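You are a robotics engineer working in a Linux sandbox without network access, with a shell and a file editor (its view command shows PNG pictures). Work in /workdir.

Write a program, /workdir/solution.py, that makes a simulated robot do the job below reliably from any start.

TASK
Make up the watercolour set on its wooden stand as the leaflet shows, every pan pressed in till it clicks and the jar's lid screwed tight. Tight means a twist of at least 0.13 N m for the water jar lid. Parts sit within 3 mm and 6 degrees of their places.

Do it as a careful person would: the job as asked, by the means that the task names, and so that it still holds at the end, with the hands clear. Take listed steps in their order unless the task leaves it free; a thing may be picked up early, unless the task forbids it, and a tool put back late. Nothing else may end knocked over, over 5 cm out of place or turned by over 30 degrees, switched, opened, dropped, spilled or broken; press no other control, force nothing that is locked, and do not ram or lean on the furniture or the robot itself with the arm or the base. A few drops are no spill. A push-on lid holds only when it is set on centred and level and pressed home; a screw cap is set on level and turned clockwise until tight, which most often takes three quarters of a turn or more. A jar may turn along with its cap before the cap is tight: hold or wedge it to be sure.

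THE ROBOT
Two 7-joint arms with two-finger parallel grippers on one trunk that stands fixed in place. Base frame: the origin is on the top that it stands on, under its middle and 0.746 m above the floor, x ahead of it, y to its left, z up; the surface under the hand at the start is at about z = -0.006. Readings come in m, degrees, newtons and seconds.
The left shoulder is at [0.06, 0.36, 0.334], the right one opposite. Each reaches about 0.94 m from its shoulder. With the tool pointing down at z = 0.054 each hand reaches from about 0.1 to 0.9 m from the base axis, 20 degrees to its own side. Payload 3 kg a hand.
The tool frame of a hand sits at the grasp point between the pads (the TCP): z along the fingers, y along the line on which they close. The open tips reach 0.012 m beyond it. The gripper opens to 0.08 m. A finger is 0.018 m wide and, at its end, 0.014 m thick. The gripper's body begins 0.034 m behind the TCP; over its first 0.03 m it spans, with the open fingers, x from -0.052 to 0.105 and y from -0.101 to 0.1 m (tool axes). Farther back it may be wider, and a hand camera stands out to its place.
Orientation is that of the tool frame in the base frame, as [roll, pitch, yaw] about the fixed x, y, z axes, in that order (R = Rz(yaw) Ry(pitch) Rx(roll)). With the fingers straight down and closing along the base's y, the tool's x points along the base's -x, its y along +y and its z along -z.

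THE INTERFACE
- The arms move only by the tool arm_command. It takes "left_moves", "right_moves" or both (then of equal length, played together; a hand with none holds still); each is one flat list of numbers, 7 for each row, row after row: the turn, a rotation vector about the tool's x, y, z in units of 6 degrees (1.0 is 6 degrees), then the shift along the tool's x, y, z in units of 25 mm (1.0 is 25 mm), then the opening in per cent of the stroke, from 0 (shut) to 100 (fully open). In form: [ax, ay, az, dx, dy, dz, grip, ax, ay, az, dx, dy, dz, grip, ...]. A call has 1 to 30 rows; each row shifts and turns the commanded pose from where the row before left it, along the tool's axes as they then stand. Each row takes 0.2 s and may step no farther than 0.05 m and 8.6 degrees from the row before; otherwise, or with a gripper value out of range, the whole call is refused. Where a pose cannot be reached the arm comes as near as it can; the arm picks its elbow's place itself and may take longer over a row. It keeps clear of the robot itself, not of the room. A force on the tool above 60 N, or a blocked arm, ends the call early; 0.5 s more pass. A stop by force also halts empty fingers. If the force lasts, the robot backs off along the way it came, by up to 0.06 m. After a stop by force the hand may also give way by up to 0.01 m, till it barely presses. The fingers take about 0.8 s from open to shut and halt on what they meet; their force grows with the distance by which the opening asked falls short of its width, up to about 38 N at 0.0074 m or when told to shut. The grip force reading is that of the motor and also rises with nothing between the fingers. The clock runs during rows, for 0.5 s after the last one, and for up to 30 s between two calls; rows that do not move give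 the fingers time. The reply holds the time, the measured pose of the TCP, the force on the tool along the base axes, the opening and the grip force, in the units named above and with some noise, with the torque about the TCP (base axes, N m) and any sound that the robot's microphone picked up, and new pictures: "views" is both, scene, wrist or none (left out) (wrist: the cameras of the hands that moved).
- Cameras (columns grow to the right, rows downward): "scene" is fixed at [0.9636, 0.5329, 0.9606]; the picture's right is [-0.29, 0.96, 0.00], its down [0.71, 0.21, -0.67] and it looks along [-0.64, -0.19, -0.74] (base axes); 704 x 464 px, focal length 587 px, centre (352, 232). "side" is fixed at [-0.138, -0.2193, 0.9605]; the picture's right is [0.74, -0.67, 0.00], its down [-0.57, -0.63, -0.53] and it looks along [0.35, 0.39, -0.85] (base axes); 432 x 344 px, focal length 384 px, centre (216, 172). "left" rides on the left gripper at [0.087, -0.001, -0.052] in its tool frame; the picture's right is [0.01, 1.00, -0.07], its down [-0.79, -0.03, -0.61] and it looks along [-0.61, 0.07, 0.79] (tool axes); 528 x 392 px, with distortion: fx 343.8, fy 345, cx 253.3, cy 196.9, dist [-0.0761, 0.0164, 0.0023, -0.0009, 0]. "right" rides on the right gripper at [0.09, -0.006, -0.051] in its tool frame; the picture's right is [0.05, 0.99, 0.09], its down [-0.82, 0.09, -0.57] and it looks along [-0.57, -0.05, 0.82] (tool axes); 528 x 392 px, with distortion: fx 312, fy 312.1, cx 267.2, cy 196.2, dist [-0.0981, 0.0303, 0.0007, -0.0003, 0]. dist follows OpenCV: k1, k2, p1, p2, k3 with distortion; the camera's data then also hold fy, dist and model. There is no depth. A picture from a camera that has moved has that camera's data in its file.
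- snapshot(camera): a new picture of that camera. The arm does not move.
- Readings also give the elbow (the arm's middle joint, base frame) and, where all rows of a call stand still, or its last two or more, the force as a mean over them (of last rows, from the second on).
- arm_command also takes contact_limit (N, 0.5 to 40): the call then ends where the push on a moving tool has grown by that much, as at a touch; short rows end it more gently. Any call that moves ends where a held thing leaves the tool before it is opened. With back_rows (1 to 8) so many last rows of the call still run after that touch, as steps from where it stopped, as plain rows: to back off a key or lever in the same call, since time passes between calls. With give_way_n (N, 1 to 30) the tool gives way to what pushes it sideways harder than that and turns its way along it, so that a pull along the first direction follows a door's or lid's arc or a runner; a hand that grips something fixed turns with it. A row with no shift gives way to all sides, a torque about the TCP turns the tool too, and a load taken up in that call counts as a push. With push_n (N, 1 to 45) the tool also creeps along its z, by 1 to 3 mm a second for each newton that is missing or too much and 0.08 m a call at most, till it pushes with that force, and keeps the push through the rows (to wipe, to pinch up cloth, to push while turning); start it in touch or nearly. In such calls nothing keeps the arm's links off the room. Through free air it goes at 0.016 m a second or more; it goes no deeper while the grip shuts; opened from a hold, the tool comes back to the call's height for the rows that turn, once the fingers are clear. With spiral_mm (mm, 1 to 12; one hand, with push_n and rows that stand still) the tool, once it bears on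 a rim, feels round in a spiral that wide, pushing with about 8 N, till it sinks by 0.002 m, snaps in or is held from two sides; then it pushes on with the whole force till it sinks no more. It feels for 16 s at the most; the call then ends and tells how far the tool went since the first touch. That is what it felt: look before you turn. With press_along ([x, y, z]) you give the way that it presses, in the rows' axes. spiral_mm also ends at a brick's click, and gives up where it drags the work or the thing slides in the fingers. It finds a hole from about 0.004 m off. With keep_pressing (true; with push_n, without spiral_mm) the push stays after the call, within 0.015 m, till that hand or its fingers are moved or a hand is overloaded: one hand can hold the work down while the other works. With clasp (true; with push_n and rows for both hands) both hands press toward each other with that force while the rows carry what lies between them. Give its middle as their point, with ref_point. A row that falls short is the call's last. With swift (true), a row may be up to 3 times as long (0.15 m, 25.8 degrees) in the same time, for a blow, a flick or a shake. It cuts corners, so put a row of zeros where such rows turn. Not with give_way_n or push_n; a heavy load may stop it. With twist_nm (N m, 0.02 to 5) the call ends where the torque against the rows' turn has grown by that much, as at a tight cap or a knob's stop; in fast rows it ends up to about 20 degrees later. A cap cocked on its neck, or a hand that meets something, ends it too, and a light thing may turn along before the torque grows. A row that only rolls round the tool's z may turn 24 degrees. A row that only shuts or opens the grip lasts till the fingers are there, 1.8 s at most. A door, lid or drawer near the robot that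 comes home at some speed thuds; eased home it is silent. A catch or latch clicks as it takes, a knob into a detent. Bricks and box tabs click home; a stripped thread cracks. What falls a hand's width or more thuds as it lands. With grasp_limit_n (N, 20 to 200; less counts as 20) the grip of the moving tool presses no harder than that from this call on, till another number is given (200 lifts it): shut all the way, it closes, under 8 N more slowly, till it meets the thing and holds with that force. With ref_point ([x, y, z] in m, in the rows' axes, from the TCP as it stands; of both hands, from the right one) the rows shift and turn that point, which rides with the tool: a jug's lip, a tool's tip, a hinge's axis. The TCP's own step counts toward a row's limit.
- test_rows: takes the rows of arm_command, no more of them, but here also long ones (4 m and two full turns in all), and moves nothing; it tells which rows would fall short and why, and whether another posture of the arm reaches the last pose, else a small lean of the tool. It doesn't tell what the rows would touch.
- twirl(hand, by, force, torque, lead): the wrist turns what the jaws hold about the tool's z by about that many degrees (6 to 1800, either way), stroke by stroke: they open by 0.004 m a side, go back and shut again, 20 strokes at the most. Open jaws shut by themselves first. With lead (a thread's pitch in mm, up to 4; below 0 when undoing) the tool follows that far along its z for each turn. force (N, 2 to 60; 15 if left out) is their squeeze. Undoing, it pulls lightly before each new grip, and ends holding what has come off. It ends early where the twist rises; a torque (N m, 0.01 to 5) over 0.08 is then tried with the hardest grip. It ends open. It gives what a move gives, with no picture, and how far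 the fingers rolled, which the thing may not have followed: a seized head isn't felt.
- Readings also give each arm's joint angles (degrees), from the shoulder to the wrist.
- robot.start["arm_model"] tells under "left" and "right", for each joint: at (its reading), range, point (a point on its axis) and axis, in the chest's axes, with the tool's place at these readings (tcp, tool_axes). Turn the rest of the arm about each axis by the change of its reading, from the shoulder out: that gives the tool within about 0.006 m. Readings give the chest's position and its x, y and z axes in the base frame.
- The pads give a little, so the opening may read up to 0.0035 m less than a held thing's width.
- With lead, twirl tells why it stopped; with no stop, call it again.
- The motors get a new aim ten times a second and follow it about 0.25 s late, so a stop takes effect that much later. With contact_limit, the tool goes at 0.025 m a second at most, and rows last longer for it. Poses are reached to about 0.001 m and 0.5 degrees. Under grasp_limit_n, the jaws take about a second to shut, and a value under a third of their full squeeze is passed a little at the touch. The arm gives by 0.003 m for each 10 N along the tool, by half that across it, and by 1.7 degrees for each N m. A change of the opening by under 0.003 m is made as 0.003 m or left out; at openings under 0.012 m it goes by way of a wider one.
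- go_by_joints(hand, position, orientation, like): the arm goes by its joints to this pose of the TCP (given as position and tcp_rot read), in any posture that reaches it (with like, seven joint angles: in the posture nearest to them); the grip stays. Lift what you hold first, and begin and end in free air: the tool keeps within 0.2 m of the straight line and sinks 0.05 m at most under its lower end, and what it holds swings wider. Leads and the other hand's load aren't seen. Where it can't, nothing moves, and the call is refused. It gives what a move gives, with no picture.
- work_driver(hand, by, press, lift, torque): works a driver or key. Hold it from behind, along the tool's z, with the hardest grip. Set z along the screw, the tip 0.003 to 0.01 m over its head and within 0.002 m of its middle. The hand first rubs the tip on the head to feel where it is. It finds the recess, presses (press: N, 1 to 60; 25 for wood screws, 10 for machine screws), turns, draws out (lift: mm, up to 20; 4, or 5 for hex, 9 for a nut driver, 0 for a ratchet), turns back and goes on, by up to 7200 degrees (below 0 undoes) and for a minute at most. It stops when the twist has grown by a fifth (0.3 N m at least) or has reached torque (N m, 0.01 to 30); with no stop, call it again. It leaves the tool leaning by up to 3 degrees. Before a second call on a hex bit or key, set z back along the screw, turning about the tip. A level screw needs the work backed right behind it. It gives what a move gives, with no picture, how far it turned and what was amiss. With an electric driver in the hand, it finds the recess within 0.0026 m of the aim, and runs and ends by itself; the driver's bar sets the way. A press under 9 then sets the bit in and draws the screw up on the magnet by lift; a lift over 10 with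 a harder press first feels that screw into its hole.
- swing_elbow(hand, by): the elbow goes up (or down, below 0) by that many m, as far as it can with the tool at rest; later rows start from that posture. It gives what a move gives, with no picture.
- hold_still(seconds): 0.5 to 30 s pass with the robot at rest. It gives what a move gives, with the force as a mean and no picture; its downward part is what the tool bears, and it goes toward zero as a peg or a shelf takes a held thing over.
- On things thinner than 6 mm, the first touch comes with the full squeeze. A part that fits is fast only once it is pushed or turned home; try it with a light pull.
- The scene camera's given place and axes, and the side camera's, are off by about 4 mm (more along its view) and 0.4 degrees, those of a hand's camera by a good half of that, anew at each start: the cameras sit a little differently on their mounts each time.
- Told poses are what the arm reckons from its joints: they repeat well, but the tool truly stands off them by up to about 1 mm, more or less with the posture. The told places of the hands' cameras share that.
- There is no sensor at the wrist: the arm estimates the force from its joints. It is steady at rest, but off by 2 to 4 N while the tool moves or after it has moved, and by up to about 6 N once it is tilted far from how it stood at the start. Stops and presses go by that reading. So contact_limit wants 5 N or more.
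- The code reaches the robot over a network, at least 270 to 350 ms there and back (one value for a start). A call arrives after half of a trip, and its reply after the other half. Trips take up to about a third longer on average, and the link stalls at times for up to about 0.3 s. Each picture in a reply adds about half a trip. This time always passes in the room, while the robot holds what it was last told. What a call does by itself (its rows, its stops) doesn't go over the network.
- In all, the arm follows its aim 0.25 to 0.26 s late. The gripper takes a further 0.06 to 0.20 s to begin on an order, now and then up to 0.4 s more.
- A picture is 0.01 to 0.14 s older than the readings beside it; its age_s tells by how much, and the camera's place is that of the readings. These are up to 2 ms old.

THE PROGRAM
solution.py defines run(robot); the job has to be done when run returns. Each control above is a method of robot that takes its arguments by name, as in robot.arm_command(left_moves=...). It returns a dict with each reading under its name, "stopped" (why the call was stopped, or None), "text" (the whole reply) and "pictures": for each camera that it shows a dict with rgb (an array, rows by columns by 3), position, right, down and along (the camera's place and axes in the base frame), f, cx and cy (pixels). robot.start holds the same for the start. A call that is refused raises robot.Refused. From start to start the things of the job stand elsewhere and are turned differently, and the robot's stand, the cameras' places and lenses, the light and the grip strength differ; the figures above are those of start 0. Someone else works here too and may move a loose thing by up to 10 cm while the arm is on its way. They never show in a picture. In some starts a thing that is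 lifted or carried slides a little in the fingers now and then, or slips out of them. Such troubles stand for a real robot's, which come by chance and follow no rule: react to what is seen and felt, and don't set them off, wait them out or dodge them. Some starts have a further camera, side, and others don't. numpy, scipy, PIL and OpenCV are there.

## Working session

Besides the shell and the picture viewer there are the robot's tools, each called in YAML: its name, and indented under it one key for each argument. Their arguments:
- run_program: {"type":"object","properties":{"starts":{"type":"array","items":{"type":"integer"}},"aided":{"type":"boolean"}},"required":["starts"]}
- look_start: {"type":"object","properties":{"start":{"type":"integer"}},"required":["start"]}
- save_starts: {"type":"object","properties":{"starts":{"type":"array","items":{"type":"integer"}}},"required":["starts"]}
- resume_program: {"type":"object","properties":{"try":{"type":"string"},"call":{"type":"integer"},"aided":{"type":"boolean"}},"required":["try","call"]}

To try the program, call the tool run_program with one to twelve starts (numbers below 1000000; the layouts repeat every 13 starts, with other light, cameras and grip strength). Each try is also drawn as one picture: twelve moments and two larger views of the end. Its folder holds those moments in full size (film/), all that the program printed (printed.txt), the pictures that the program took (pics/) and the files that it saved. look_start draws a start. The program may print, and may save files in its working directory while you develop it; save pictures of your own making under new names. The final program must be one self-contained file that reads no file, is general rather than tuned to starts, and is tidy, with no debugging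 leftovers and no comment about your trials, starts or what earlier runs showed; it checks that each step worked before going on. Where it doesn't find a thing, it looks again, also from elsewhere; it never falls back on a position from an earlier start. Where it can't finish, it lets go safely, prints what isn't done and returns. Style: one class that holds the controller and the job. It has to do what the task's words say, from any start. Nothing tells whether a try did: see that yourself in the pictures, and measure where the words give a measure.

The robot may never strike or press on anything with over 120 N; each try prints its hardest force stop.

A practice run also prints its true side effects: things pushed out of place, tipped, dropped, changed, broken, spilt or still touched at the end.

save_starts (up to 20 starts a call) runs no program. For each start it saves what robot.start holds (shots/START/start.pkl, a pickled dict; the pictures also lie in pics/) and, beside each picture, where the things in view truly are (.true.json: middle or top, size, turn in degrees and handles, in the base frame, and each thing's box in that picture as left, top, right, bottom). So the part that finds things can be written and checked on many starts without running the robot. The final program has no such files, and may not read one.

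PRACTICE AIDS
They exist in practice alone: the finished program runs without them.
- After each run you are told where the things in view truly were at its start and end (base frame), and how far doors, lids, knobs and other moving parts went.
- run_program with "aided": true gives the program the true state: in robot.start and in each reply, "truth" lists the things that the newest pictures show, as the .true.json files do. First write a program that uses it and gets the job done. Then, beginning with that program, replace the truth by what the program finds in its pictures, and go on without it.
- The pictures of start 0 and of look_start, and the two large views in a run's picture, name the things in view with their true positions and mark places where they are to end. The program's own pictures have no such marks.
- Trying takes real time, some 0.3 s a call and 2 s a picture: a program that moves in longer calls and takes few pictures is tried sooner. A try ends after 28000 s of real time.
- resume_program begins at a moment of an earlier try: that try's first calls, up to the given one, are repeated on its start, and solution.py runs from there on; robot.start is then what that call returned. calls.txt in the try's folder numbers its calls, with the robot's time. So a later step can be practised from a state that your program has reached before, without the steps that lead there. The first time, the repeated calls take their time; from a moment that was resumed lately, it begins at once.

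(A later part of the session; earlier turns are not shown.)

```bash
cd /workdir && cat src/60*.py
```

```text
    # ------------------------------------------------------------ looking

    def view(self, target, distance, sides=SIDES, headings=range(0, 360, 30), leans=(12, 0, 28, -15, 45, 65)):
        """A picture of the target from the handiest pose with a free line of sight, or None; earlier leans are preferred."""
        poses = np.array([viewing(target, distance, heading, lean) for lean in leans for heading in headings])
        around = target + spots((-25, 0, 25), (-25, 0, 25), 15)
        costs = np.repeat(0.4 * np.arange(len(leans)), len(headings))
        costs += [20 * hidden(around, (pose @ LENS)[:3, 3], self.fixtures()).mean() for pose in poses]
        costs += crowding(clearance(apply(poses, gripper_points(STROKE)), 0, self.fixtures() + self.low_things()), 15, 40)
        options = []
        for side in sides:
            efforts, starts = self.best_postures(side, poses[:, None])
            options += [(cost + 1.5 * (side != self.side), side, start) for cost, start in zip(costs + efforts, starts) if cost < 20]
        for _, side, posture in sorted(options, key=lambda option: option[0])[:4]:
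            try:
                self.use(side)
                self.travel(posture)
            except RuntimeError:
                continue
            self.opening[side] = STROKE
            return self.take_picture()
        log('NO VIEW', target, distance, len(options))  #D
        return None

    def survey(self):
        """Raises both hands and takes pictures of the table from high above."""
        for self.side in SIDES:
            self.glide(shift(z=max(400 - self.tool()[Z, 3], 0)) @ self.tool(), pace=40)
        self.use('left')
        pictures = [self.view(np.array([x, y * sign, 0]), 460 / np.cos(np.radians(32 - lean)), [side], [heading * sign], [lean])
                    for side, sign in SIDES.items() for x, y, heading, lean in SURVEY]
        return [picture for picture in pictures if picture]

    def look_around(self, middle, distance):
        """Yields pictures of the table, first of the middle and then ever farther from it."""
        middle, places = middle * [1, 1, 0], spots(range(-100, 501, 200), range(-630, 631, 180), 0)
        for target in [middle, *sorted(places, key=lambda place: norm(place - middle))]:
            picture = self.view(target, distance)
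            if picture:
                yield picture

    def discover(self, finder, pictures, name):
        """What the finder makes of the pictures, with more of them taken for as long as it finds nothing."""
        more = self.look_around(np.array([350.0, 0, 0]), 520)
        while (found := finder(pictures[-8:])) is None:
            new = list(islice(more, 3))
            require(new, f'the {name} is not to be seen')
            pictures += new
        return found

    def calibrate(self, pictures, height_spread, size_spread):
        """Fits the stand's pose and size together with how the hand cameras sit, and finds their colour casts."""
        def mount(values, side):
            return self.mount[side] @ to_pose(values[7:13] if side == 'left' else values[13:19])

        def place(values, picture):
            arm_error = shift(*values[19:].reshape(-1, 3)[[other is picture for other in pictures]][0])
            eye = arm_error @ picture.told @ mount(values, picture.side)
            return moved(inv(eye) @ self.stand @ to_pose(values) @ scaling(self.size + values[6]), STAND_EDGES)

        spread = [5, 5, height_spread, 0, 0, 2, size_spread] + [2, 2, 4, 0.25, 0.25, 0.25] * 2 + [0.4] * 3 * len(pictures)
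        fit = fit_edges(pictures, place, spread, (8, 4, 3, 2), self.things()[1:])
        require(fit.quality > SURE, 'the stand cannot be measured')
        self.stand, self.size = self.stand @ to_pose(fit.values), self.size + fit.values[6]
        self.table = self.stand[Z, 3] - BOARD_HEIGHT * self.size
        self.mount = {side: mount(fit.values, side) for side in SIDES}
        for picture in pictures:
            picture.eye = picture.told @ self.mount[picture.side]
        bare = apply(self.stand, rectangle(shift(z=-BOARD_HEIGHT), *np.add(BOARD, 70), 10)[:, POINT])
        for side in SIDES:
            greys = np.vstack([np.ones((0, 3))] + [colours_at(p, bare) + 1 for p in pictures if p.side == side])
            if len(greys):
                self.cast[side] = np.median(greys / greys.mean(1, keepdims=True), 0) / TABLE_TINT
        log('calib', fit.quality, self.stand[:3, 3], heading_of(self.stand), str(round(self.size, 4)), np.abs(fit.values[19:]).max(), *[to_vector(m) for m in self.mount.values()], *self.cast.values())  #D

    def feel_stand(self):
        """The height of the stand's top, felt with the shut fingers on a bare spot."""
        try:
            self.work = self.hover_over(self.stand @ shift(45, 25), range(0, 360, 30), (0, 12, -12, 24), 0)
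        except RuntimeError:
            return self.stand[Z, 3]
        self.glide(backed(self.work, 7))
        self.glide(backed(self.work, -7), pace=1, contact_limit=6)
        height = apply(self.tool(), gripper_points(0))[:, Z].min()
        log('felt', height, self.stand[Z, 3])  #D
        self.withdraw()
        return height if abs(height - self.stand[Z, 3]) < 6 else self.stand[Z, 3]

    def measure_stand(self, side):
        """Calibrates a hand's camera on the stand from close by."""
        pictures = []
        outward = heading_of(shift(*self.stand[:3, 3] - SHOULDER[:3, 3] * [1, -SIDES[side], 1]), 3)
        for x, distance, swing, lean in ((0, 260, 0, 25), (-50, 190, 80, 0), (50, 190, -80, 0)):
            headings = outward + swing + np.array([0, -20, 20])
            picture = self.view((self.stand @ shift(x, -25))[:3, 3], distance, [side], headings, (lean, 12, 35, 50))
            if picture:
                before = self.stand
                self.track_stand([picture], 3)
                pictures = pictures * bool(norm(to_vector(inv(before) @ self.stand)) < 10) + [picture]
        if pictures:
            self.calibrate(pictures, 3, 0.005)
            self.stand[Z, 3] = self.feel_stand()
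            self.calibrate(pictures, 0.1, 0.001)

    def track_stand(self, pictures, height_spread=0.4):
        """Brings the stand's pose, and that of the parts on it, up to date with pictures; the first has the wider view."""
        edges, spread, solids = moved(scaling(self.size), STAND_EDGES), (3, 3, height_spread, 0, 0, 1), self.things()[1:]
        fit = fit_pose(pictures, edges, self.stand, spread, solids)
        log('  stand', fit.quality, fit.count, fit.values)  #D
        if fit.quality < SURE:
            angles = heading_of(self.stand) + np.arange(-45, 46, 1.5)
            peaks = scan(pictures[0], edges[::2], shift(*self.stand[:3, 3]), (140, 140), 2, angles, 4)
            fit = max([fit] + [fit_pose(pictures, edges, pose, spread) for _, pose in peaks], key=lambda fit: fit.quality * fit.count)
            log('  STAND AGAIN', fit.quality, fit.count, to_vector(inv(self.stand) @ fit.pose))  #D
        for part in self.parts:
            if self.on_stand(part.pose):
                part.pose = fit.pose @ inv(self.stand) @ part.pose
        self.stand = fit.pose

    def on_stand(self, pose):
        return all(np.abs((inv(self.stand) @ pose)[:2, 3]) < np.multiply(BOARD, self.size / 2))

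    def floor_under(self, point):
        """The height of the stand, the tray, the rack or the table at a place."""
        column = spots([point[X]], [point[Y]], self.table) + np.outer(np.arange(0, 25, 0.25), UP)
        return column[distances(column, self.things()[:1] + self.supports).min(1) <= 0, Z].max(initial=self.table)

    def colours(self, picture, points, solids=()):
        return colours_at(picture, points, solids) / self.cast[picture.side]

    def read_leaflet(self):
        """Lists the parts in the order of the leaflet's steps, each with the seat that its plan gives it."""
        plan = self.easel @ PLAN
        wells = PAN_WELLS[0] + PAN_WELLS[1]
        for distance, swing in ((240, 0), (240, 25), (240, -25), (310, 0)):
            headings = heading_of(self.easel, Y) + swing + np.array([0, -12, 12])
            picture = self.view(plan[:3, 3], distance, SIDES, headings, (-10, -20, 0, 10))
            if not picture:
                continue
            fit = fit_pose([picture], PLAN_EDGES, plan, (8, 8, 5, 1, 1, 1))
            pans, pan_misfit = self.read_colours(picture, fit.pose, wells, spots((-4, 0, 4), (-9, 0, 9), 0), PRINTED)
            sticks, stick_misfit = self.read_colours(picture, fit.pose, NOTCHES, spots(range(-40, 41, 8), [0], 0), STICKS)
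            log('leaflet', fit.quality, fit.values, pans, pan_misfit, sticks, stick_misfit)  #D
            if fit.quality > SURE and max(pan_misfit, stick_misfit) < LIKE:
                break
        else:
            raise RuntimeError('the leaflet cannot be read')

        def add(kind, colour, place, floor=-WELL_DEPTH):
            kind = resized(kind, self.size)
            seat = shift(*np.multiply(place, self.size), floor * self.size + kind.half[Z])
            likely = self.stand @ (shift(-320) if kind.name == 'pan' else shift(290, -100))
            self.parts.append(Record(name=f'{colour} {kind.name}', kind=kind, colour=colour, seat=seat, pose=likely,
                                     found=False, seated=False, done=False))

        for index in PAN_ORDER:
            add(WHITE_PAN if pans[index] == 'white' else PAN, pans[index], wells[index])
        add(ERASER, 'pale pink', ERASER_WELL)
        for well in DISH_WELLS:
            add(DISH, 'white', well)
        add(JAR, 'light blue', JAR_WELL)
        for colour, notch in zip(sticks, NOTCHES):
            add(STICKS[colour], colour, notch, NOTCH_FLOOR)
        add(LID, 'black', JAR_WELL, LID_FLOOR)

    def read_colours(self, picture, plan, places, patch, names):
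        """Which of the colours the plan shows at each of the places, and the worst misfit."""
        costs = []
        for place in places:
            beside = spots(patch[:, X], np.multiply((-1, 1), patch[:, Y].max() + 13), 0)
            paint, wood = (self.colours(picture, apply(plan @ shift(*place), points)) for points in (patch, beside))
            light = np.median(np.append(wood.mean(1), 100)) / 100
            costs.append([min(misfit(paint / max(light, 0.05), PRINTED[name], 1, 0.2), 1e3) for name in names])
        rows, columns = linear_sum_assignment(costs)
        return [list(names)[column] for column in columns], np.array(costs)[rows, columns].max()

    def misfits(self, parts, picture, pose, solids=()):
        """How unlike each of the parts' paint the picture is at that pose, going by the light on the floor around it."""
        kind = parts[0].kind
        ring = rectangle(shift(z=-kind.half[Z]), *2 * kind.half[:2] + 24, 8)[:, POINT]
        light = max(np.median(np.append(self.colours(picture, apply(pose, ring)).max(1), 130)) / 130, 0.2) ** 0.7
        paint = self.colours(picture, apply(pose, kind.paint), solids)
        costs = np.array([misfit(paint, COLOURS[part.colour], light, 0.35) for part in parts])
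        if kind.long:
            butt, neck = (self.colours(picture, apply(pose, spots(np.arange(69, 75) * self.size, [0], 0) * sign), solids)
                          for sign in (-1, 1))
            costs += 10 * (saturation(neck) > 0.8 * saturation(paint)) + 10 * (saturation(butt) < 0.7 * saturation(paint))
        return costs

    def leads(self, parts, picture):
        """What a picture shows that may be one of the parts, which are of one kind: fits with a cost for each part."""
        kind, fixtures, things = parts[0].kind, self.fixtures(), self.things()
        count = 3 * sum(part.kind.name == kind.name for part in self.parts) + 8
        floors = {self.table + kind.floor} | ({self.table, self.stand[Z, 3]} if self.supports else set())
        poses = [self.stand @ part.seat for part in parts if self.supports]
        for floor in floors:
            poses += [pose for pose in sightings(picture, kind, floor, count) if not self.supports or any(
                abs(self.floor_under(point) - floor) < 2 for point in apply(pose, spots((-8, 8), (-8, 8), 0)))]
        found = []
        for pose in poses:
            if distances(pose[:3, 3], fixtures + things + self.mirages).min() < 0:
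                continue
            edges = kind.edges if norm(pose[:3, 3] - picture.eye[:3, 3]) < 380 else kind.contour
            fit = fit_pose([picture], edges, pose, (12, 2, 0, 0, 0, 1) if kind.long else (3, 3, 2, 0, 0, 4), fixtures + things)
            if fit.quality > SURE and fit.shown > 0.45:
                misfits = self.misfits(parts, picture, fit.pose, fixtures)
                fit.costs = np.where(misfits < LIKE, misfits + 25 * (1 - fit.quality) + 10 * (1 - fit.shown), np.inf)
                found += [fit] * bool(np.isfinite(fit.costs).any())
        return found

    def follow_up(self, parts, pictures, limit):
        """Takes close looks at what the pictures suggest, and shares out what costs under the limit among the parts."""
        leads = sorted((lead for picture in pictures for lead in self.leads(parts, picture)), key=lambda lead: lead.costs.min())
        seen, chosen, best = [], {}, np.full(len(parts), limit)
        for _ in range(6):
            leads = [lead for lead in leads if (lead.costs < best - 2).any()]
            if not leads:
                break
            first = target = leads[0].pose[:3, 3]
            places = np.array([lead.pose[:3, 3] for lead in leads[:2 * len(parts) - 1]])
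            for _ in range(2):
                target = places[norm(places - target, axis=1) < 130].mean(0)
            picture = self.view(target, 210 + 7 * len(parts) + parts[0].kind.half[X] / 2)
            leads = [lead for lead in leads if norm(lead.pose[:3, 3] - first) > 15]
            if not picture:
                continue
            for new in self.leads(parts, picture):
                rivals = [old for old in seen if norm((inv(old.pose) @ new.pose)[:2, 3] / parts[0].kind.half[:2]) < 1.6]
                if all(new.costs.min() < old.costs.min() for old in rivals):
                    seen = [old for old in seen if not any(old is rival for rival in rivals)] + [new]
            costs = np.minimum([fit.costs for fit in seen] + [np.full(len(parts), limit)] * len(parts), 100).T
            best = costs[linear_sum_assignment(costs)]
            chosen = {i: seen[k] for i, k in zip(*linear_sum_assignment(costs)) if k < len(seen)}
            leads = [lead for lead in leads if all(norm((inv(fit.pose) @ lead.pose)[:2, 3] / parts[0].kind.half[:2]) > 1.6
                                                   or fit.shown < 0.9 for fit in seen)]
        for i, fit in chosen.items():
            parts[i].pose, parts[i].found = fit.pose, True
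            log('found', parts[i].name, fit.pose[:3, 3], round(heading_of(fit.pose)), 'q', fit.quality, fit.shown, 'cost', fit.costs[i], np.sort(fit.costs)[:2])  #D

    def search(self, parts, pictures):
        """Finds parts of one kind in the pictures or, failing that, in more and more of them; at last a poor likeness will do."""
        def missing():
            return [part for part in parts if not part.found]

        self.follow_up(parts, pictures, 32.0)
        more = self.look_around(min(parts, key=lambda part: part.found).pose[:3, 3], 320)
        while missing() and (picture := next(more, None)):
            pictures.append(picture)
            self.follow_up(missing(), [picture], 18.0)
        if missing():
            self.follow_up(missing(), pictures, 32.0)
        require(not missing(), f'a {parts[0].kind.name} is not to be seen')

    def support_of(self, parts, margin):
        """The frame in the middle of the top of what the parts lie on, and that as a solid."""
        frame = shift(z=self.table + parts[0].kind.floor) @ turn(Z, heading_of(parts[0].pose))
        places = apply(inv(frame), [part.pose[:3, 3] for part in parts])[:, :2]
        frame = frame @ shift(*(places.min(0) + places.max(0)) / 2)
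        return frame, solid(frame @ shift(z=-20), (*np.ptp(places, axis=0) / 2 + margin, 20))

    def take_stock(self):
        """Finds the stand, the leaflet and all the parts."""
        pictures = self.survey()
        self.stand, self.size = self.discover(find_stand, pictures, 'stand')
        self.calibrate(pictures, 5, 0.02)
        self.easel = self.discover(lambda some: find_easel(some, self.stand, self.table), pictures, 'leaflet')
        log('easel', (inv(self.stand) @ self.easel)[:3, 3], heading_of(inv(self.stand) @ self.easel), norm(self.easel[:3, X]))  #D
        for side in (self.side, OTHER[self.side]):
            self.measure_stand(side)
        self.read_leaflet()
        for picture in pictures:
            picture.eye = picture.told @ self.mount[picture.side]
        for name in ('pencil', 'wash brush', 'round brush', 'jar', 'dish', 'eraser', 'lid', 'pan'):
            self.search([part for part in self.parts if part.kind.name == name], pictures)
        tray, tray_solid = self.support_of([part for part in self.parts if part.kind.name == 'pan'], (35, 35))
        rack, rack_solid = self.support_of([part for part in self.parts if part.kind.long], (55, 20))
        self.supports = [tray_solid, rack_solid]
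        self.rails = [solid(rack @ shift(x * self.size, z=-15), (5, 65, 20)) for x in (-50, 50)]
        self.bare_spots = [np.r_[part.pose[:2, 3], self.table] for part in self.parts if not part.kind.floor] + [tray[:3, 3]]
```

```bash
cd /workdir && cat src/70*.py src/80*.py exp/logger.py exp/rest.py exp/full.py exp/stock.py chk.py lg.py t6.py
```

```text
    # ------------------------------------------------------------ planning

    def efforts(self, side, tools, openings, part=None):
        """The cost of bringing the fingers to each of the tool poses, and the posture to hover in before it."""
        tracks = np.stack([backed(tools, way) for way in (HOVER, 60, 20, 0)], 1)
        costs = 5 * (1 + tools[:, Z, Z])
        things, fixtures = self.things(part) + PLATES, self.fixtures() + padded(FEET['left'] + FEET['right'], 10)
        for i, (track, opening) in enumerate(zip(tracks, openings)):
            points = gripper_points(opening)
            margins, points = 4 * (points[:, Z] < -30), apply(track, points)
            costs[i] += crowding((points[..., Z] - margins).min() - self.table, -2, 0)
            costs[i] += crowding((distances(points, things) - margins[:, None]).min((0, 1)), -1, 5).sum()
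            costs[i] += crowding(distances(points, fixtures).min(), 2, 20)
            costs[i] += 4 * sum(hand == side and norm(to_vector(inv(pose) @ track[-1])) < 20 for hand, pose in self.balked)
        starts, clear = np.zeros((len(tools), 7)), np.isfinite(costs)
        if clear.any():
            more, starts[clear] = self.best_postures(side, tracks[clear][:, [0, 2, 3]])
            costs[clear] += more
        return costs, starts

    def hover_over(self, place, headings, leans, opening, part=None, sides=None):
        """Takes a hand over a place and returns the tool pose that has its fingertips there."""
        tools = np.array([place @ tips_at(0, heading, lean, over=(-8 * np.sign(lean), 0, 11))
                          for lean in leans for heading in headings])
        options = [(cost + 1.5 * (side != self.side), side, tool, start) for side in sides or [self.side]
                   for tool, cost, start in zip(tools, *self.efforts(side, tools, [opening] * len(tools), part))]
        cost, side, tool, start = min(options, key=lambda option: option[0])
        require(np.isfinite(cost), 'no hand gets there')
        self.balked.append((side, tool))
        self.use(side)
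        self.travel(start)
        self.balked.pop()
        self.opening[side] = opening
        return tool

    def grips_at(self, part, pose, seating=False):
        """The ways to hold the part at a pose, with their costs."""
        kind, found = part.kind, []
        for hold in kind.holds:
            grips = np.array([tips_at(hold.tips * self.size - kind.half[Z], *angles, hold.roll) for angles in hold.turns])
            widths = np.array([hold.width * self.size if hold.width else 2 * kind.half[X if heading % 180 else Y]
                               for heading, _ in hold.turns])
            for side in SIDES:
                costs, starts = self.efforts(side, shift(z=seating * hold.short) @ pose @ grips, widths + LET_GO, part)
                found += [Record(cost=cost + hold.cost, side=side, hold=hold, heading=heading, lean=lean, grip=grip, width=width,
                                 posture=start) for (heading, lean), grip, width, cost, start
                          in zip(hold.turns, grips, widths, costs, starts) if np.isfinite(cost)]
        return found

    def best_move(self, kind, takes, puts):
        """The cheapest pair of a grip to take a part with and one to put it down with that are the same hold on it."""
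        moves = [Record(cost=take.cost + put.cost + 0.7 * (take.side != self.side), take=take, put=put, spot=None)
                 for take in takes for put in puts if take.lean == put.lean and take.side == put.side
                 and take.hold is put.hold and (take.heading - put.heading) % kind.symmetry == 0]
        return min(moves, key=lambda move: move.cost, default=Record(cost=np.inf))

    def plan(self, part):
        """The next move for a part: to its seat or, where no one grip does for that, to a spot on the way."""
        kind = part.kind
        takes, puts = self.grips_at(part, part.pose), self.grips_at(part, self.stand @ part.seat, True)
        best = self.best_move(kind, takes, puts)
        shape = moved(turn(Z, heading_of(self.stand)), kind.outline)[:, POINT] * [1, 1, 0]
        for spot in [(self.stand @ shift(65 * self.size, 25 * self.size))[:3, 3]] + self.bare_spots:
            if best.cost > 4 + min(take.cost for take in takes + [best]) + min(put.cost for put in puts + [best]) \
                    and distances(spot + shape + (0, 0, 7), self.things(part) + self.fixtures()).min() > 5:
                pose = shift(*spot) @ shift(z=kind.half[Z]) @ turn(Z, heading_of(self.stand))
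                there = self.grips_at(part, pose)
                move = self.best_move(kind, takes, there)
                move.cost, move.spot = move.cost + self.best_move(kind, there, puts).cost + 2, pose
                best = min(best, move, key=lambda option: option.cost)
        require(np.isfinite(best.cost), f'no hand can bring the {part.name} to its place')
        log('PLAN', part.name, best.take.side, best.take.heading, best.put.heading, 'lean', best.take.lean, 'tips', best.take.hold.tips, best.take.hold.roll, 'cost', best.take.cost, best.put.cost, None if best.spot is None else best.spot[:3, 3], best.take.posture.round(), best.put.posture.round())  #D
        return best

    # ------------------------------------------------------------ handling

    def inspect(self, part, pictures):
        """Brings a part's pose up to date with a picture from the hover and maybe a closer one, and checks its seat."""
        kind = part.kind
        if self.on_stand(part.pose):
            self.track_stand(pictures)
        solids = self.things(part) + self.fixtures()
        fit = fit_pose(pictures, kind.edges, part.pose, (4, 3, 0, 0, 0, 2) if kind.long else (3, 3, 2, 0, 0, 4), solids)
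        if len(pictures) > 1:
            tilted = fit_pose(pictures, kind.edges, fit.pose, (2, 2, 2.5, 0 if kind.long else 5, 5, 2), solids)
            log('  tilt', fit.quality, tilted.quality, tilted.values)  #D
            if tilted.quality > fit.quality + (0.2 if kind.long else 0.03) and tilt_of(inv(fit.pose) @ tilted.pose) > 4:
                fit = tilted
        last = fit_pose(pictures[-1:], kind.edges, fit.pose, (0.3, 0.3, 0, 0, 0, 0), solids)
        unlike = min(self.misfits([part], picture, fit.pose, solids)[0] for picture in pictures)
        part.found, part.seated = last.quality > 0.7 * SURE and fit.shown > 0.25 and unlike < LIKE, False
        log('  track', part.name, part.found, 'q', fit.quality, last.quality, 'shown', fit.shown, 'col', unlike, fit.values, fit.pose[:3, 3])  #D
        if not part.found:
            self.mirages.append(solid(part.pose, pad=0 if self.on_stand(part.pose) else 6))
        require(part.found, f'the {part.name} is no longer there')
        part.pose = fit.pose
        off = inv(self.stand @ part.seat) @ part.pose
        twist = 0 if kind.round else (heading_of(off) + kind.symmetry / 2) % kind.symmetry - kind.symmetry / 2
        part.seated = norm(off[:2, 3]) < 2.2 and -4 < off[Z, 3] < 2 + (kind.name == 'pan') and max(abs(twist), tilt_of(off)) < 4
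        if self.on_stand(part.pose) and len(pictures) > 1: log('  SEAT', part.name, part.seated, to_vector(off))  #D

    def arrive(self, *goals, **options):
        self.nudge(*goals, **options)
        require(norm(to_vector(inv(self.tool()) @ goals[-1])) < 3.5, 'the hand does not get there')

    def withdraw(self):
        """Draws the hand back from its work."""
        self.glide(*(backed(self.work, way) for way in (20, HOVER) if way == HOVER or self.tool()[Z, 3] < self.work[Z, 3] + way))
        self.work = None

    def check_held(self):
        require(self.width() > 4, f'the {self.held.name} slipped out of the fingers')

    def take(self, part, move):
        """Looks at the part from close by and, unless it turns out to be in its seat, grips it and lifts it."""
        part.pose = part.pose @ turn(Z, move.take.heading - move.put.heading)
        grip, width = move.put.grip, move.put.width
        self.use(move.take.side)
        self.travel(move.take.posture)
        self.opening[self.side] = min(width + 14, STROKE)
        pictures = [self.take_picture()]
        self.inspect(part, pictures)
        self.work = part.pose @ grip
        self.arrive(backed(self.work, 20))
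        self.inspect(part, pictures + [self.take_picture()])
        self.work = part.pose @ grip
        if not part.seated:
            for slack in (14, 8, LET_GO):
                self.opening[self.side] = min(width + slack, STROKE)
                if distances(apply(backed(self.work, 2), gripper_points(width + slack)), self.things(part) + self.fixtures()).min() > 1:
                    break
            self.arrive(self.work, pace=4, contact_limit=9)
            self.set_opening(0)
            require(-4 < self.width() - width < 2, f'the {part.name} is not squarely in the fingers')
            self.hold = inv(self.tool()) @ part.pose
            askew = to_vector(self.hold @ grip)
            self.hold = shift(*self.hold[:3, 3] * [1, 0, 1]) @ turn(Y, askew[4]) @ inv(shift(*-grip[:3, 3]) @ grip)
            self.held = part
            log('  gripped', self.width() - width, askew)  #D
            self.take_picture()  #D
        self.withdraw()

    def put(self, posture, spot):
        """Carries what is held to its seat, lined up by sight, or to a spot; lowers it until it bears and lets go."""
        part = self.held
        self.check_held()
        self.travel(posture)
        pictures = []
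        for way in (20, 8):
            self.check_held()
            if spot is None:
                pictures.append(self.take_picture())
                self.track_stand(pictures)
            self.work = (self.stand @ part.seat if spot is None else spot) @ inv(self.hold)
            if way == 20:
                self.arrive(backed(self.work, HOVER), backed(self.work, way))
        for aside in ((0, 0), (1, 0), (-1, 0), (0, 0.8), (0, -0.8), (2.2, 0), (-2.2, 0), (0, 0)):
            aim = shift(*apply(turn(Z, heading_of(self.work, Y) - 90), [(*aside, 0)])[0]) @ self.work
            self.nudge(backed(aim, 8), pace=4, contact_limit=7)
            self.nudge(backed(aim, 7), backed(aim, -1.5), pace=1.2, contact_limit=7)
            self.check_held()
            log('  INSERT', part.name, aside, self.tool()[:3, 3] - self.work[:3, 3], self.force())  #D
            if spot is not None or self.tool()[Z, 3] - self.work[Z, 3] < self.leeway:
                break
        self.let_go()
        return part

    def let_go(self):
        """Eases off and opens the fingers just clear of what they hold."""
        self.held.pose = self.work @ self.hold
        self.aim[self.side] = shift(z=self.tool()[Z, 3] - self.aim[self.side][Z, 3]) @ self.aim[self.side]
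        self.set_opening(self.width() + LET_GO + 1)
        self.held = None

    def leave(self, part):
        """Draws the hand back from a part and inspects that on the way."""
        self.glide(backed(self.work, 20), pace=8)
        self.opening[self.side] = min(self.opening[self.side] + 24, STROKE)
        close = self.take_picture()
        self.withdraw()
        self.inspect(part, [self.take_picture(), close])

    def heard_click(self):
        return any('snap' in sound or 'click' in sound for sound in self.sounds)

    def press(self, part):
        """Presses a pan home with the shut fingers, harder and harder until it clicks."""
        top = self.stand @ part.seat @ shift(z=part.kind.half[Z] + 1)
        self.work = self.hover_over(top, range(0, 360, 30), LEANS, 0, part, SIDES)
        self.arrive(backed(self.work, 20), backed(self.work, 5))
        self.nudge(backed(self.work, 3), backed(self.work, -3), pace=2)
        for force in PRESSES:
            if not self.heard_click():
                self.glide(shift(*0.12 * self.force()[:2], (abs(self.force()[Z]) - force) / 3.2) @ self.aim[self.side], pace=2)
        log('  PRESSED', part.name, self.heard_click(), self.force(), self.tool()[:3, 3] - self.work[:3, 3], 180 - tilt_of(self.work))  #D
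        self.glide(backed(self.work, 2), pace=5)
        self.leave(part)
        require(self.heard_click(), f'the {part.name} does not click')

    def tighten(self, part):
        """Screws the lid down on the jar, which its square well keeps from turning."""
        kind = part.kind
        place = shift(*part.pose[:3, 3]) @ shift(z=kind.holds[0].tips - kind.half[Z])
        self.work = self.hover_over(place, range(0, 360, 30), [0], 2 * kind.half[X] + 10, part, SIDES)
        self.arrive(backed(self.work, 20))
        self.take_picture()  #D
        self.arrive(self.work, pace=4, contact_limit=9)
        for by in (60, 100, 720, 90):  #D
            reply = self.call('twirl', hand=self.side, by=by, force=20, torque=TIGHT, lead=3)  #D
            log(reply['text'])  #D
            self.aim[self.side] = self.tool()  #D
            self.opening[self.side] = self.width()  #D
            self.take_picture()  #D
        self.work = self.tool()
        self.leave(part)

    def recover(self, move):
        """Gets the hand free and clear after a mishap; what it still holds goes back to where it came from."""
        if self.held and self.width() > 4:
            try:
                if self.work is not None:
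                    self.withdraw()
                self.put(move.take.posture, self.held.pose)
            except RuntimeError:
                pass
        if self.held and self.width() > 4:
            self.nudge(shift(z=self.table - self.tool()[Z, 3]) @ self.tool(), pace=4, contact_limit=7)
            self.work, self.held.found = self.tool(), False
            self.let_go()
        elif self.held:
            self.held.pose, self.held.found, self.held = self.tool(), False, None
        elif self.work is not None and self.opening[self.side] < self.width() - 2:
            self.set_opening(self.width() + LET_GO + 1)
        if self.work is not None:
            self.withdraw()

    def install(self, part):
        """Brings a part to its place and makes it fast there, trying again after each mishap."""
        self.sounds.clear()
        self.mirages.clear()
        for _ in range(10):
            dump(self)  #D
            move = None
            try:
                if not part.found:
                    self.search([part], [])
                if not part.seated:
                    move = self.plan(part)
                    self.take(part, move)
                if self.held:
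                    self.leeway = 2.2 + (part.kind.name == 'pan') + move.put.hold.short
                    self.leave(self.put(move.put.posture, move.spot))
                if part.seated and part.kind.name == 'pan' and not self.heard_click():
                    self.press(part)
                if part.seated and part.kind.name == 'lid':
                    self.tighten(part)
                if part.seated:
                    part.done = True
                    return
            except RuntimeError as trouble:
                log('TROUBLE', trouble)  #D
                if part.found and (self.width() > 4 or not self.held):
                    self.balked += [(self.side, self.work)] if self.work is not None else [
                        (self.side, (self.stand @ part.seat if self.held else part.pose) @ move.put.grip)] if move else []
                self.recover(move)
        raise RuntimeError(f'the {part.name} could not be fitted')

    def run(self):
        self.take_stock()
        for part in self.parts:
            self.install(part)


import pickle, time, traceback
_LOG = open('log.txt', 'w')
_T0 = time.time()
_SHOTS = []
def log(*a):
    _LOG.write(' '.join(np.array2string(np.asarray(x), precision=2, suppress_small=True, max_line_width=300) if isinstance(x, (np.ndarray, np.floating, float)) else str(x) for x in a) + '\n'); _LOG.flush()
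class Spy:
    def __init__(s, robot):
        s.r = robot; s.start = robot.start; s.Refused = robot.Refused; s.n = 0; s.truth = robot.start.get('truth')
    def __getattr__(s, name):
        def f(**k):
            s.n += 1
            side = k.get('hand') or ('left' if 'left_moves' in k else 'right')
            o = {a: (np.round(b, 3).tolist() if isinstance(b, (list, float)) else b) for a, b in k.items() if not a.endswith('_moves') and a not in ('hand', 'orientation', 'like', 'position')}
            try:
                r = getattr(s.r, name)(**k)
            except s.r.Refused as e:
                log(f'  #{s.n} REFUSED', name, side, np.round(k.get('position', 0), 3), np.round(k.get('like', 0)), e); raise
            x = {a: b for a, b in r.items() if not a.startswith(('left_', 'right_', 'chest', 'stopped in')) and a not in ('text', 'pictures', 'clock', 'truth', 'stops so far') and b is not None and 'allow' not in a}
            if 'clock' in r:
                q = np.array(r[side + '_joint angles'])
                log(f"  #{s.n} {r['clock']:.0f}s/{time.time()-_T0:.0f}", name[:5], side[0], np.array(r[side + '_position']) * 1000, np.round(r[side + '_tcp_rot']), 'F', np.round(r[side + '_contact_force']), 'w', round(r[side + '_gripper_width'] * 1000, 1),
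                    *(['q', q.round(), 'dq', round(np.abs(q - k['like']).max())] if 'like' in k else []), o or '', x or '')
            else: log(f'  #{s.n}', name, o, x)
            if r.get('pictures'):
                s.truth = r.get('truth')
                with open('shots.pkl', 'ab') as fh: pickle.dump(dict(r, n=s.n), fh)
            return r
        return f
def dump(j, name='state.pkl'):
    with open(name, 'ab') as fh: pickle.dump(dict({k: v for k, v in vars(j).items() if k not in ('robot', 'state')}, n=j.robot.n, state={k: v for k, v in j.state.items() if k not in ('pictures', 'text')}), fh)
def run(robot):
    j = WatercolourJob(Spy(robot))
    try:
        j.take_stock()
        for p in j.parts[12:]:
            try: j.install(p)
            except RuntimeError as e: log('FAILED', e)
    except Exception: log(traceback.format_exc())
    dump(j)
def run(robot):
    j = WatercolourJob(Spy(robot))
    try: j.run()
    except Exception: log(traceback.format_exc())
    dump(j)
def run(robot):
    j = WatercolourJob(Spy(robot))
    try: j.take_stock()
    except Exception: log(traceback.format_exc())
    dump(j)
from dev import *
import sys
names='blue yellow black pink white grey red green teal orange brown purple'.split()
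def true_parts(i):
    L=truth(i);T={t['name']:t for t in L};ks=[k for k,n in enumerate(names) if n+' paint pan' in T]
    G=np.linalg.lstsq([[1,k%4,k//4] for k in ks],[np.array(T[names[k]+' paint pan']['centre'])*1000 for k in ks])[0]
    out=[(n+' pan',shift(*(G[0]+G[1]*(k%4)+G[2]*(k//4)))@turn(Z,T['blue paint pan']['yaw'])) for k,n in enumerate(names)]
    N={'block eraser':'pale pink eraser','mixing dish':'white dish','square water jar':'light blue jar','yellow sketching pencil':'yellow pencil','blue wash brush':'blue brush','red round brush':'red brush'}
    return out+[(N[t['name']],shift(*np.array(t['centre'])*1000)@turn(Z,t['yaw'])) for t in L if t['name'] in N]
if __name__=='__main__':
  for r in sys.argv[1:]:
    r=r.split('/')[-1];j=job(r,0);T=true_parts(int(r.split('start')[1]));o=[];e=[]
    for p in j.parts:
        c=[t for n,t in T if n==p.name]
        if not p.found:o.append(p.name+' MISSING')
        elif c:
            d=min((to_vector(inv(t)@p.pose) for t in c),key=lambda d:norm(d[:3]));s=p.kind.symmetry;a=0 if p.kind.round else (d[5]+s/2)%s-s/2
            if p.kind.long:d[0]/=3
            e.append(np.abs(np.r_[d[:3],a]))
            if norm(d[:3])>3.5 or abs(a)>3:o.append(f'{p.name} {d[:3].round(1)} {a:.0f}')
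    print(r,np.median(e,0) if e else '',o)
import sys,re
r,key=sys.argv[1:3];a,b=map(int,sys.argv[3:5]);w=int(sys.argv[5]) if len(sys.argv)>5 else 0
L=open(f'runs/{r}/log.txt').read().splitlines()
k=[i for i,l in enumerate(L) if re.search(key,l)][w]
for l in L[max(k-a,0):k+b+1]:
    l=re.sub(r'\s+',' ',l);l=re.sub(r'(\d)\.(?=[ \]])',r'\1',l).replace('[ ','[').replace(' ]',']').replace("{'views': 'wrist'}",'PIC').replace("'contact_limit': ",'cl').replace('arm_c ','')
    l=re.sub(r's/\d+','s',l);l=re.sub(r"\{'stopped': .stopped in (row \d+) \(\w+ hand\): the force on the tool changed.*",r'STOP \1',l)
    print(l[:230])
from dev import *
import dev,sys,time
def log(*a): print(a[1][:12],a[2][0],a[3],a[4],'L',a[6],'t',a[8],a[9] or '',f'c {a[11]:.1f} {a[12]:.1f}','' if a[13] is None else a[13].round(),end=' | ')
dev.log=log
K={'pan':PAN,'eraser':ERASER,'dish':DISH,'jar':JAR,'lid':LID,'pencil':PENCIL,'brush':WASH_BRUSH,'wash brush':WASH_BRUSH,'round brush':ROUND_BRUSH}
for r in sys.argv[1:]:
    j=job(r,0);j.balked=[];print('\n==',r);j.supports=j.rails=[]
    for p in j.parts:
        p.kind=resized(K[p.kind.name],j.size);p.pose[2,3]=j.table+p.kind.floor+p.kind.half[2]
    tray,ts=j.support_of([p for p in j.parts if p.kind.name=='pan'],(35,35))
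    j.supports=[ts,j.support_of([p for p in j.parts if p.kind.long],(55,20))[1]]
    j.bare_spots=[np.r_[p.pose[:2,3],j.table] for p in j.parts if not p.kind.floor]+[tray[:3,3]]
    for k,p in enumerate(j.parts):
        for _ in range(3):
            t=time.time()
            dev.log=lambda *a: log(*a) if a[11]+a[12]>5.5 or a[13] is not None or a[9] else 0
            try:m=j.plan(p)
            except RuntimeError as e: print('\n!!',e,len(j.grips_at(p,p.pose)),len(j.grips_at(p,j.stand@p.seat,True)));break
            j.side=m.take.side
            if time.time()-t>8:print('slow',round(time.time()-t),end=' ')
            if m.spot is None:break
            p.pose=m.spot
        p.pose=j.stand@p.seat
```

```bash
cd /workdir && sed -i "s/'blue wash brush':'blue brush','red round brush':'red brush'/'blue wash brush':'blue wash brush','red round brush':'red round brush'/" chk.py && python chk.py runs/013_* ; for r in runs/013_*; do echo $r; grep -E "^calib|^felt" $r/log.txt | sed -E 's/ +/ /g' | cut -c1-200; done
```

```text
013_start0 [0.66 0.29 0.53 0.38] []
013_start10 [0.52 0.33 0.66 0.33] ['green pan [1.5 1.7 3.1] -1', 'yellow pencil [-6.6 -0.4  0.5] 180', 'red round brush [-224.   -81.     0.5] 179']
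013_start12 [0.48 0.37 0.98 0.16] ['white pan [-344.5   85.7   -1.5] -18', 'green pan [-6.5  0.5  0.6] 0']
013_start2 [0.91 1.04 1.96 0.45] ['yellow pan [1.3 0.4 3.4] -0', 'white pan [ 0.5 -0.8  4.1] 0', 'grey pan [ 1.3 -0.8  4.7] -0', 'blue pan [ 1.3 -1.3  4. ] 0', 'black pan [-214.2  -20.2    1.7] -88', 'pale pink eraser [ 0.3 -0.3  3.8] -0', 'yellow pencil [-214.3  203.7    0.8] 150', 'blue wash brush [-1.1 -0.3  0.8] -180', 'red round brush [-182.3  -27.9    0.8] -120']
013_start7 [0.88 0.73 0.53 0.75] ['white pan [ 404.1 -533.8    1.4] 46', 'yellow pencil [-5.1  0.3  0.5] 179']
013_start8 [0.54 0.27 0.81 0.25] ['white pan [ 534.7 -107.7    0.2] 60', 'yellow pencil [-6.  -0.5  0.4] -180', 'red round brush [ 3.7 -0.   0.4] 0']
013_start9 [0.49 0.2  0.53 0.55] ['yellow pencil [-3.6  0.6  0.5] -180', 'blue wash brush [2.8 0.2 0.5] -180', 'red round brush [-257.1 -114.7    0.5] -103']
runs/013_start0
calib 1. [308.41 178.7 11.76] -91.88 1.0149 0.15 [ 0.61 1.11 -3.66 -0.28 -0. 0.24] [ 1.01 -0.57 4.7 -0.05 -0.07 -0.21] [1.01 0.98 1.01] [0.99 1.02 0.99]
calib 1. [308.3 178.76 11.07] -91.82 1.0145 0.25 [ 0.61 1.11 -3.66 -0.28 -0. 0.24] [ 0.11 -0.92 4.62 0.03 0.01 -0.27] [1.01 0.98 1.01] [0.99 1.03 0.99]
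felt 11.78 11.07
calib 1. [308.36 178.78 11.78] -91.8 1.0145 0.36 [ 0.61 1.11 -3.66 -0.28 -0. 0.24] [-0.01 -0.58 4.03 0.03 0.02 -0.28] [1.01 0.98 1.01] [0.99 1.03 0.99]
calib 1. [308.34 178.96 11.18] -91.9 1.0149 0.13 [ 0.93 0.54 -3.82 -0.29 -0.03 0.26] [-0.01 -0.58 4.03 0.03 0.02 -0.28] [1.02 0.98 1. ] [0.99 1.03 0.99]
felt 11.44 11.18
calib 1. [308.37 179.01 11.44] -91.91 1.0149 0.14 [ 0.99 0.58 -4.08 -0.3 -0.03 0.26] [-0.01 -0.58 4.03 0.03 0.02 -0.28] [1.02 0.98 1. ] [0.99 1.03 0.99]
runs/013_start10
calib 1. [279.42 137.17 14.03] -96.15 1.0388 0.26 [-0.52 0.7 4.25 -0.09 0.05 -0.18] [ 0.25 0.36 4.91 -0.11 -0.02 -0.22] [1.01 1.06 0.93] [1. 1.03 0.97]
calib 0.99 [280.28 137.43 12.17] -96.13 1.0389 0.17 [-0.52 0.7 4.25 -0.09 0.05 -0.18] [-0.97 0.51 6.38 -0.07 0.04 -0.19] [1.01 1.06 0.93] [1.01 1.04 0.96]
felt 11.78 12.17
calib 0.99 [280.28 137.43 11.78] -96.11 1.039 0.15 [-0.52 0.7 4.25 -0.09 0.05 -0.18] [-0.99 0.36 6.73 -0.07 0.05 -0.21] [1.01 1.06 0.93] [1.01 1.04 0.96]
calib 1. [280.02 137.75 12.3 ] -96.18 1.0383 0.26 [-0.03 0.93 5.93 0.03 0.01 -0.14] [-0.99 0.36 6.73 -0.07 0.05 -0.21] [1.01 1.06 0.93] [1.01 1.04 0.96]
felt 11.87 12.3
calib 1. [279.98 137.67 11.87] -96.2 1.0383 0.23 [-0.05 0.87 6.38 0.03 0.01 -0.12] [-0.99 0.36 6.73 -0.07 0.05 -0.21] [1.01 1.06 0.93] [1.01 1.04 0.96]
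runs/013_start12
calib 1. [351.49 -85.62 12.8 ] -91.13 1.0143 0.34 [ 0.67 0.6 -0.27 0.12 0.19 -0.05] [-0.81 0.62 -0.4 -0.06 -0.06 0.1 ] [0.94 1.02 1.04] [1.03 0.99 0.99]
calib 1. [351.69 -86.36 13.16] -91.24 1.0128 0.14 [ 0.67 0.6 -0.27 0.12 0.19 -0.05] [-1.86 -0.16 -0.73 -0.09 -0.09 0.23] [0.94 1.02 1.04] [1.02 0.99 0.99]
felt 12.88 13.16
calib 1. [351.64 -86.43 12.88] -91.3 1.0128 0.13 [ 0.67 0.6 -0.27 0.12 0.19 -0.05] [-1.82 -0.35 -0.49 -0.09 -0.11 0.29] [0.94 1.02 1.04] [1.02 0.99 0.99]
calib 1. [351.73 -86.06 12.35] -91.25 1.0135 0.18 [-0.11 1.13 -1.03 0.21 0.14 0.02] [-1.82 -0.35 -0.49 -0.09 -0.11 0.29] [0.94 1.02 1.04] [1.02 0.99 0.99]
felt 12.87 12.35
calib 1. [351.76 -86.1 12.87] -91.27 1.0135 0.18 [-0.13 1.43 -1.46 0.22 0.13 0.04] [-1.82 -0.35 -0.49 -0.09 -0.11 0.29] [0.94 1.02 1.04] [1.02 0.99 0.99]
runs/013_start2
calib 0.99 [ 281.21 -174.58 18.73] -86.65 1.0508 0.11 [ 0.91 1.73 1.47 -0.06 0.01 0.04] [-0.33 1.18 -0.26 0.09 -0.06 0.07] [0.92 1.01 1.06] [0.94 0.98 1.07]
calib 0.98 [ 281.94 -175.12 17.53] -86.6 1.0512 0.1 [ 0.91 1.73 1.47 -0.06 0.01 0.04] [-1.33 0.3 -0.06 0.09 -0. 0.06] [0.92 1.01 1.06] [0.94 0.98 1.07]
felt 17.95 17.53
calib 0.98 [ 281.92 -175.15 17.95] -86.6 1.0512 0.13 [ 0.91 1.73 1.47 -0.06 0.01 0.04] [-1.36 0.3 -0.48 0.09 0. 0.05] [0.92 1.01 1.06] [0.94 0.98 1.07]
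calib 1. [ 281.83 -175.06 17.85] -86.76 1.0505 0.06 [ 0.91 2.72 2.27 0. -0.03 0.1 ] [-1.36 0.3 -0.48 0.09 0. 0.05] [0.92 1.01 1.06] [0.94 0.98 1.07]
felt 18.17 17.85
calib 1. [ 281.86 -175.12 18.17] -86.78 1.0504 0.09 [ 0.95 2.94 2.03 0.01 -0.04 0.13] [-1.36 0.3 -0.48 0.09 0. 0.05] [0.92 1.01 1.06] [0.94 0.98 1.07]
runs/013_start7
calib 1. [ 308.17 -162.9 7.05] -96.92 1.0718 0.31 [ 2.66 -0.75 -0.06 -0.01 -0.06 -0. ] [-0.91 1.44 2.05 0.04 0.01 -0.24] [1.03 1.05 0.92] [1.01 1.1 0.89]
calib 1. [ 308.2 -162.52 6.78] -97.12 1.0721 0.2 [ 2.66 -0.75 -0.06 -0.01 -0.06 -0. ] [-1.04 1.77 2.27 0.11 0.13 -0.06] [1.03 1.05 0.92] [1.01 1.1 0.89]
felt 9.85 6.78
calib 1. [ 308.57 -163.13 9.84] -97.23 1.0721 0.3 [ 2.66 -0.75 -0.06 -0.01 -0.06 -0. ] [-1.6 2.49 -0.72 0.12 0.11 0.06] [1.03 1.05 0.92] [1.02 1.1 0.89]
calib 1. [ 308.21 -163.14 9.1 ] -97.04 1.071 0.14 [ 2.53 -0.19 -1.78 0. -0.18 0.08] [-1.6 2.49 -0.72 0.12 0.11 0.06] [1.04 1.05 0.92] [1.02 1.1 0.89]
felt 9.85 9.1
calib 1. [ 308.26 -163.19 9.85] -97.06 1.071 0.12 [ 2.59 0.18 -2.42 0.01 -0.19 0.1 ] [-1.6 2.49 -0.72 0.12 0.11 0.06] [1.04 1.05 0.92] [1.02 1.1 0.89]
runs/013_start8
calib 1. [251.6 215.59 11.2 ] -134.92 0.972 0.23 [ 0.01 2.04 1.35 0.12 -0.07 0.14] [1.75 0.03 4.43 0.04 0.39 0.17] [1.05 0.99 0.96] [1.07 1.02 0.91]
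calib 1. [252.16 216.84 6.88] -134.75 0.9727 0.34 [ 0.01 2.04 1.35 0.12 -0.07 0.14] [1.43 0.49 6.41 0.1 0.31 0.08] [1.05 0.99 0.96] [1.08 1.02 0.9 ]
felt 7.24 6.88
calib 1. [252.22 216.86 7.23] -134.74 0.9727 0.34 [ 0.01 2.04 1.35 0.12 -0.07 0.14] [1.4 0.66 6.1 0.1 0.31 0.07] [1.05 0.99 0.96] [1.08 1.02 0.9 ]
calib 1. [252.48 216.83 9.89] -134.83 0.9739 0.14 [ 1.24 1.38 2.19 0.16 -0.01 0.07] [1.4 0.66 6.1 0.1 0.31 0.07] [1.06 0.99 0.95] [1.08 1.02 0.9 ]
felt 7.96 9.89
calib 1. [252.58 216.85 7.96] -134.77 0.9739 0.07 [ 1.36 1.29 4.1 0.16 -0.01 0.02] [1.4 0.66 6.1 0.1 0.31 0.07] [1.06 0.99 0.95] [1.08 1.02 0.9 ]
runs/013_start9
calib 1. [ 287.56 -155.39 11.24] -92.31 1.052 0.17 [ 0.93 1.15 0.86 0.09 0.37 -0.17] [ 1.47 -0.08 1.52 0.07 -0.09 0.18] [0.96 1.05 0.99] [1.03 0.98 0.99]
calib 1. [ 288.76 -155.35 10.63] -92.33 1.0526 0.18 [ 0.93 1.15 0.86 0.09 0.37 -0.17] [ 0.76 0.24 2.51 0.11 -0.1 0.22] [0.96 1.05 0.99] [1.03 0.98 0.99]
felt 10.08 10.63
calib 1. [ 288.69 -155.29 10.08] -92.35 1.0526 0.17 [ 0.93 1.15 0.86 0.09 0.37 -0.17] [ 0.83 0.13 3.04 0.11 -0.1 0.23] [0.96 1.05 0.99] [1.03 0.98 0.99]
calib 1. [ 288.13 -155.53 9.18] -92.34 1.0533 0.14 [ 0.3 1.69 2.46 0.2 0.45 -0.19] [ 0.83 0.13 3.04 0.11 -0.1 0.23] [0.96 1.05 0.99] [1.03 0.98 0.99]
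felt 9.9 9.18
calib 1. [ 288.18 -155.54 9.89] -92.32 1.0532 0.25 [ 0.28 2.02 1.85 0.2 0.46 -0.21] [ 0.83 0.13 3.04 0.11 -0.1 0.23] [0.96 1.05 0.99] [1.03 0.98 0.99]
```

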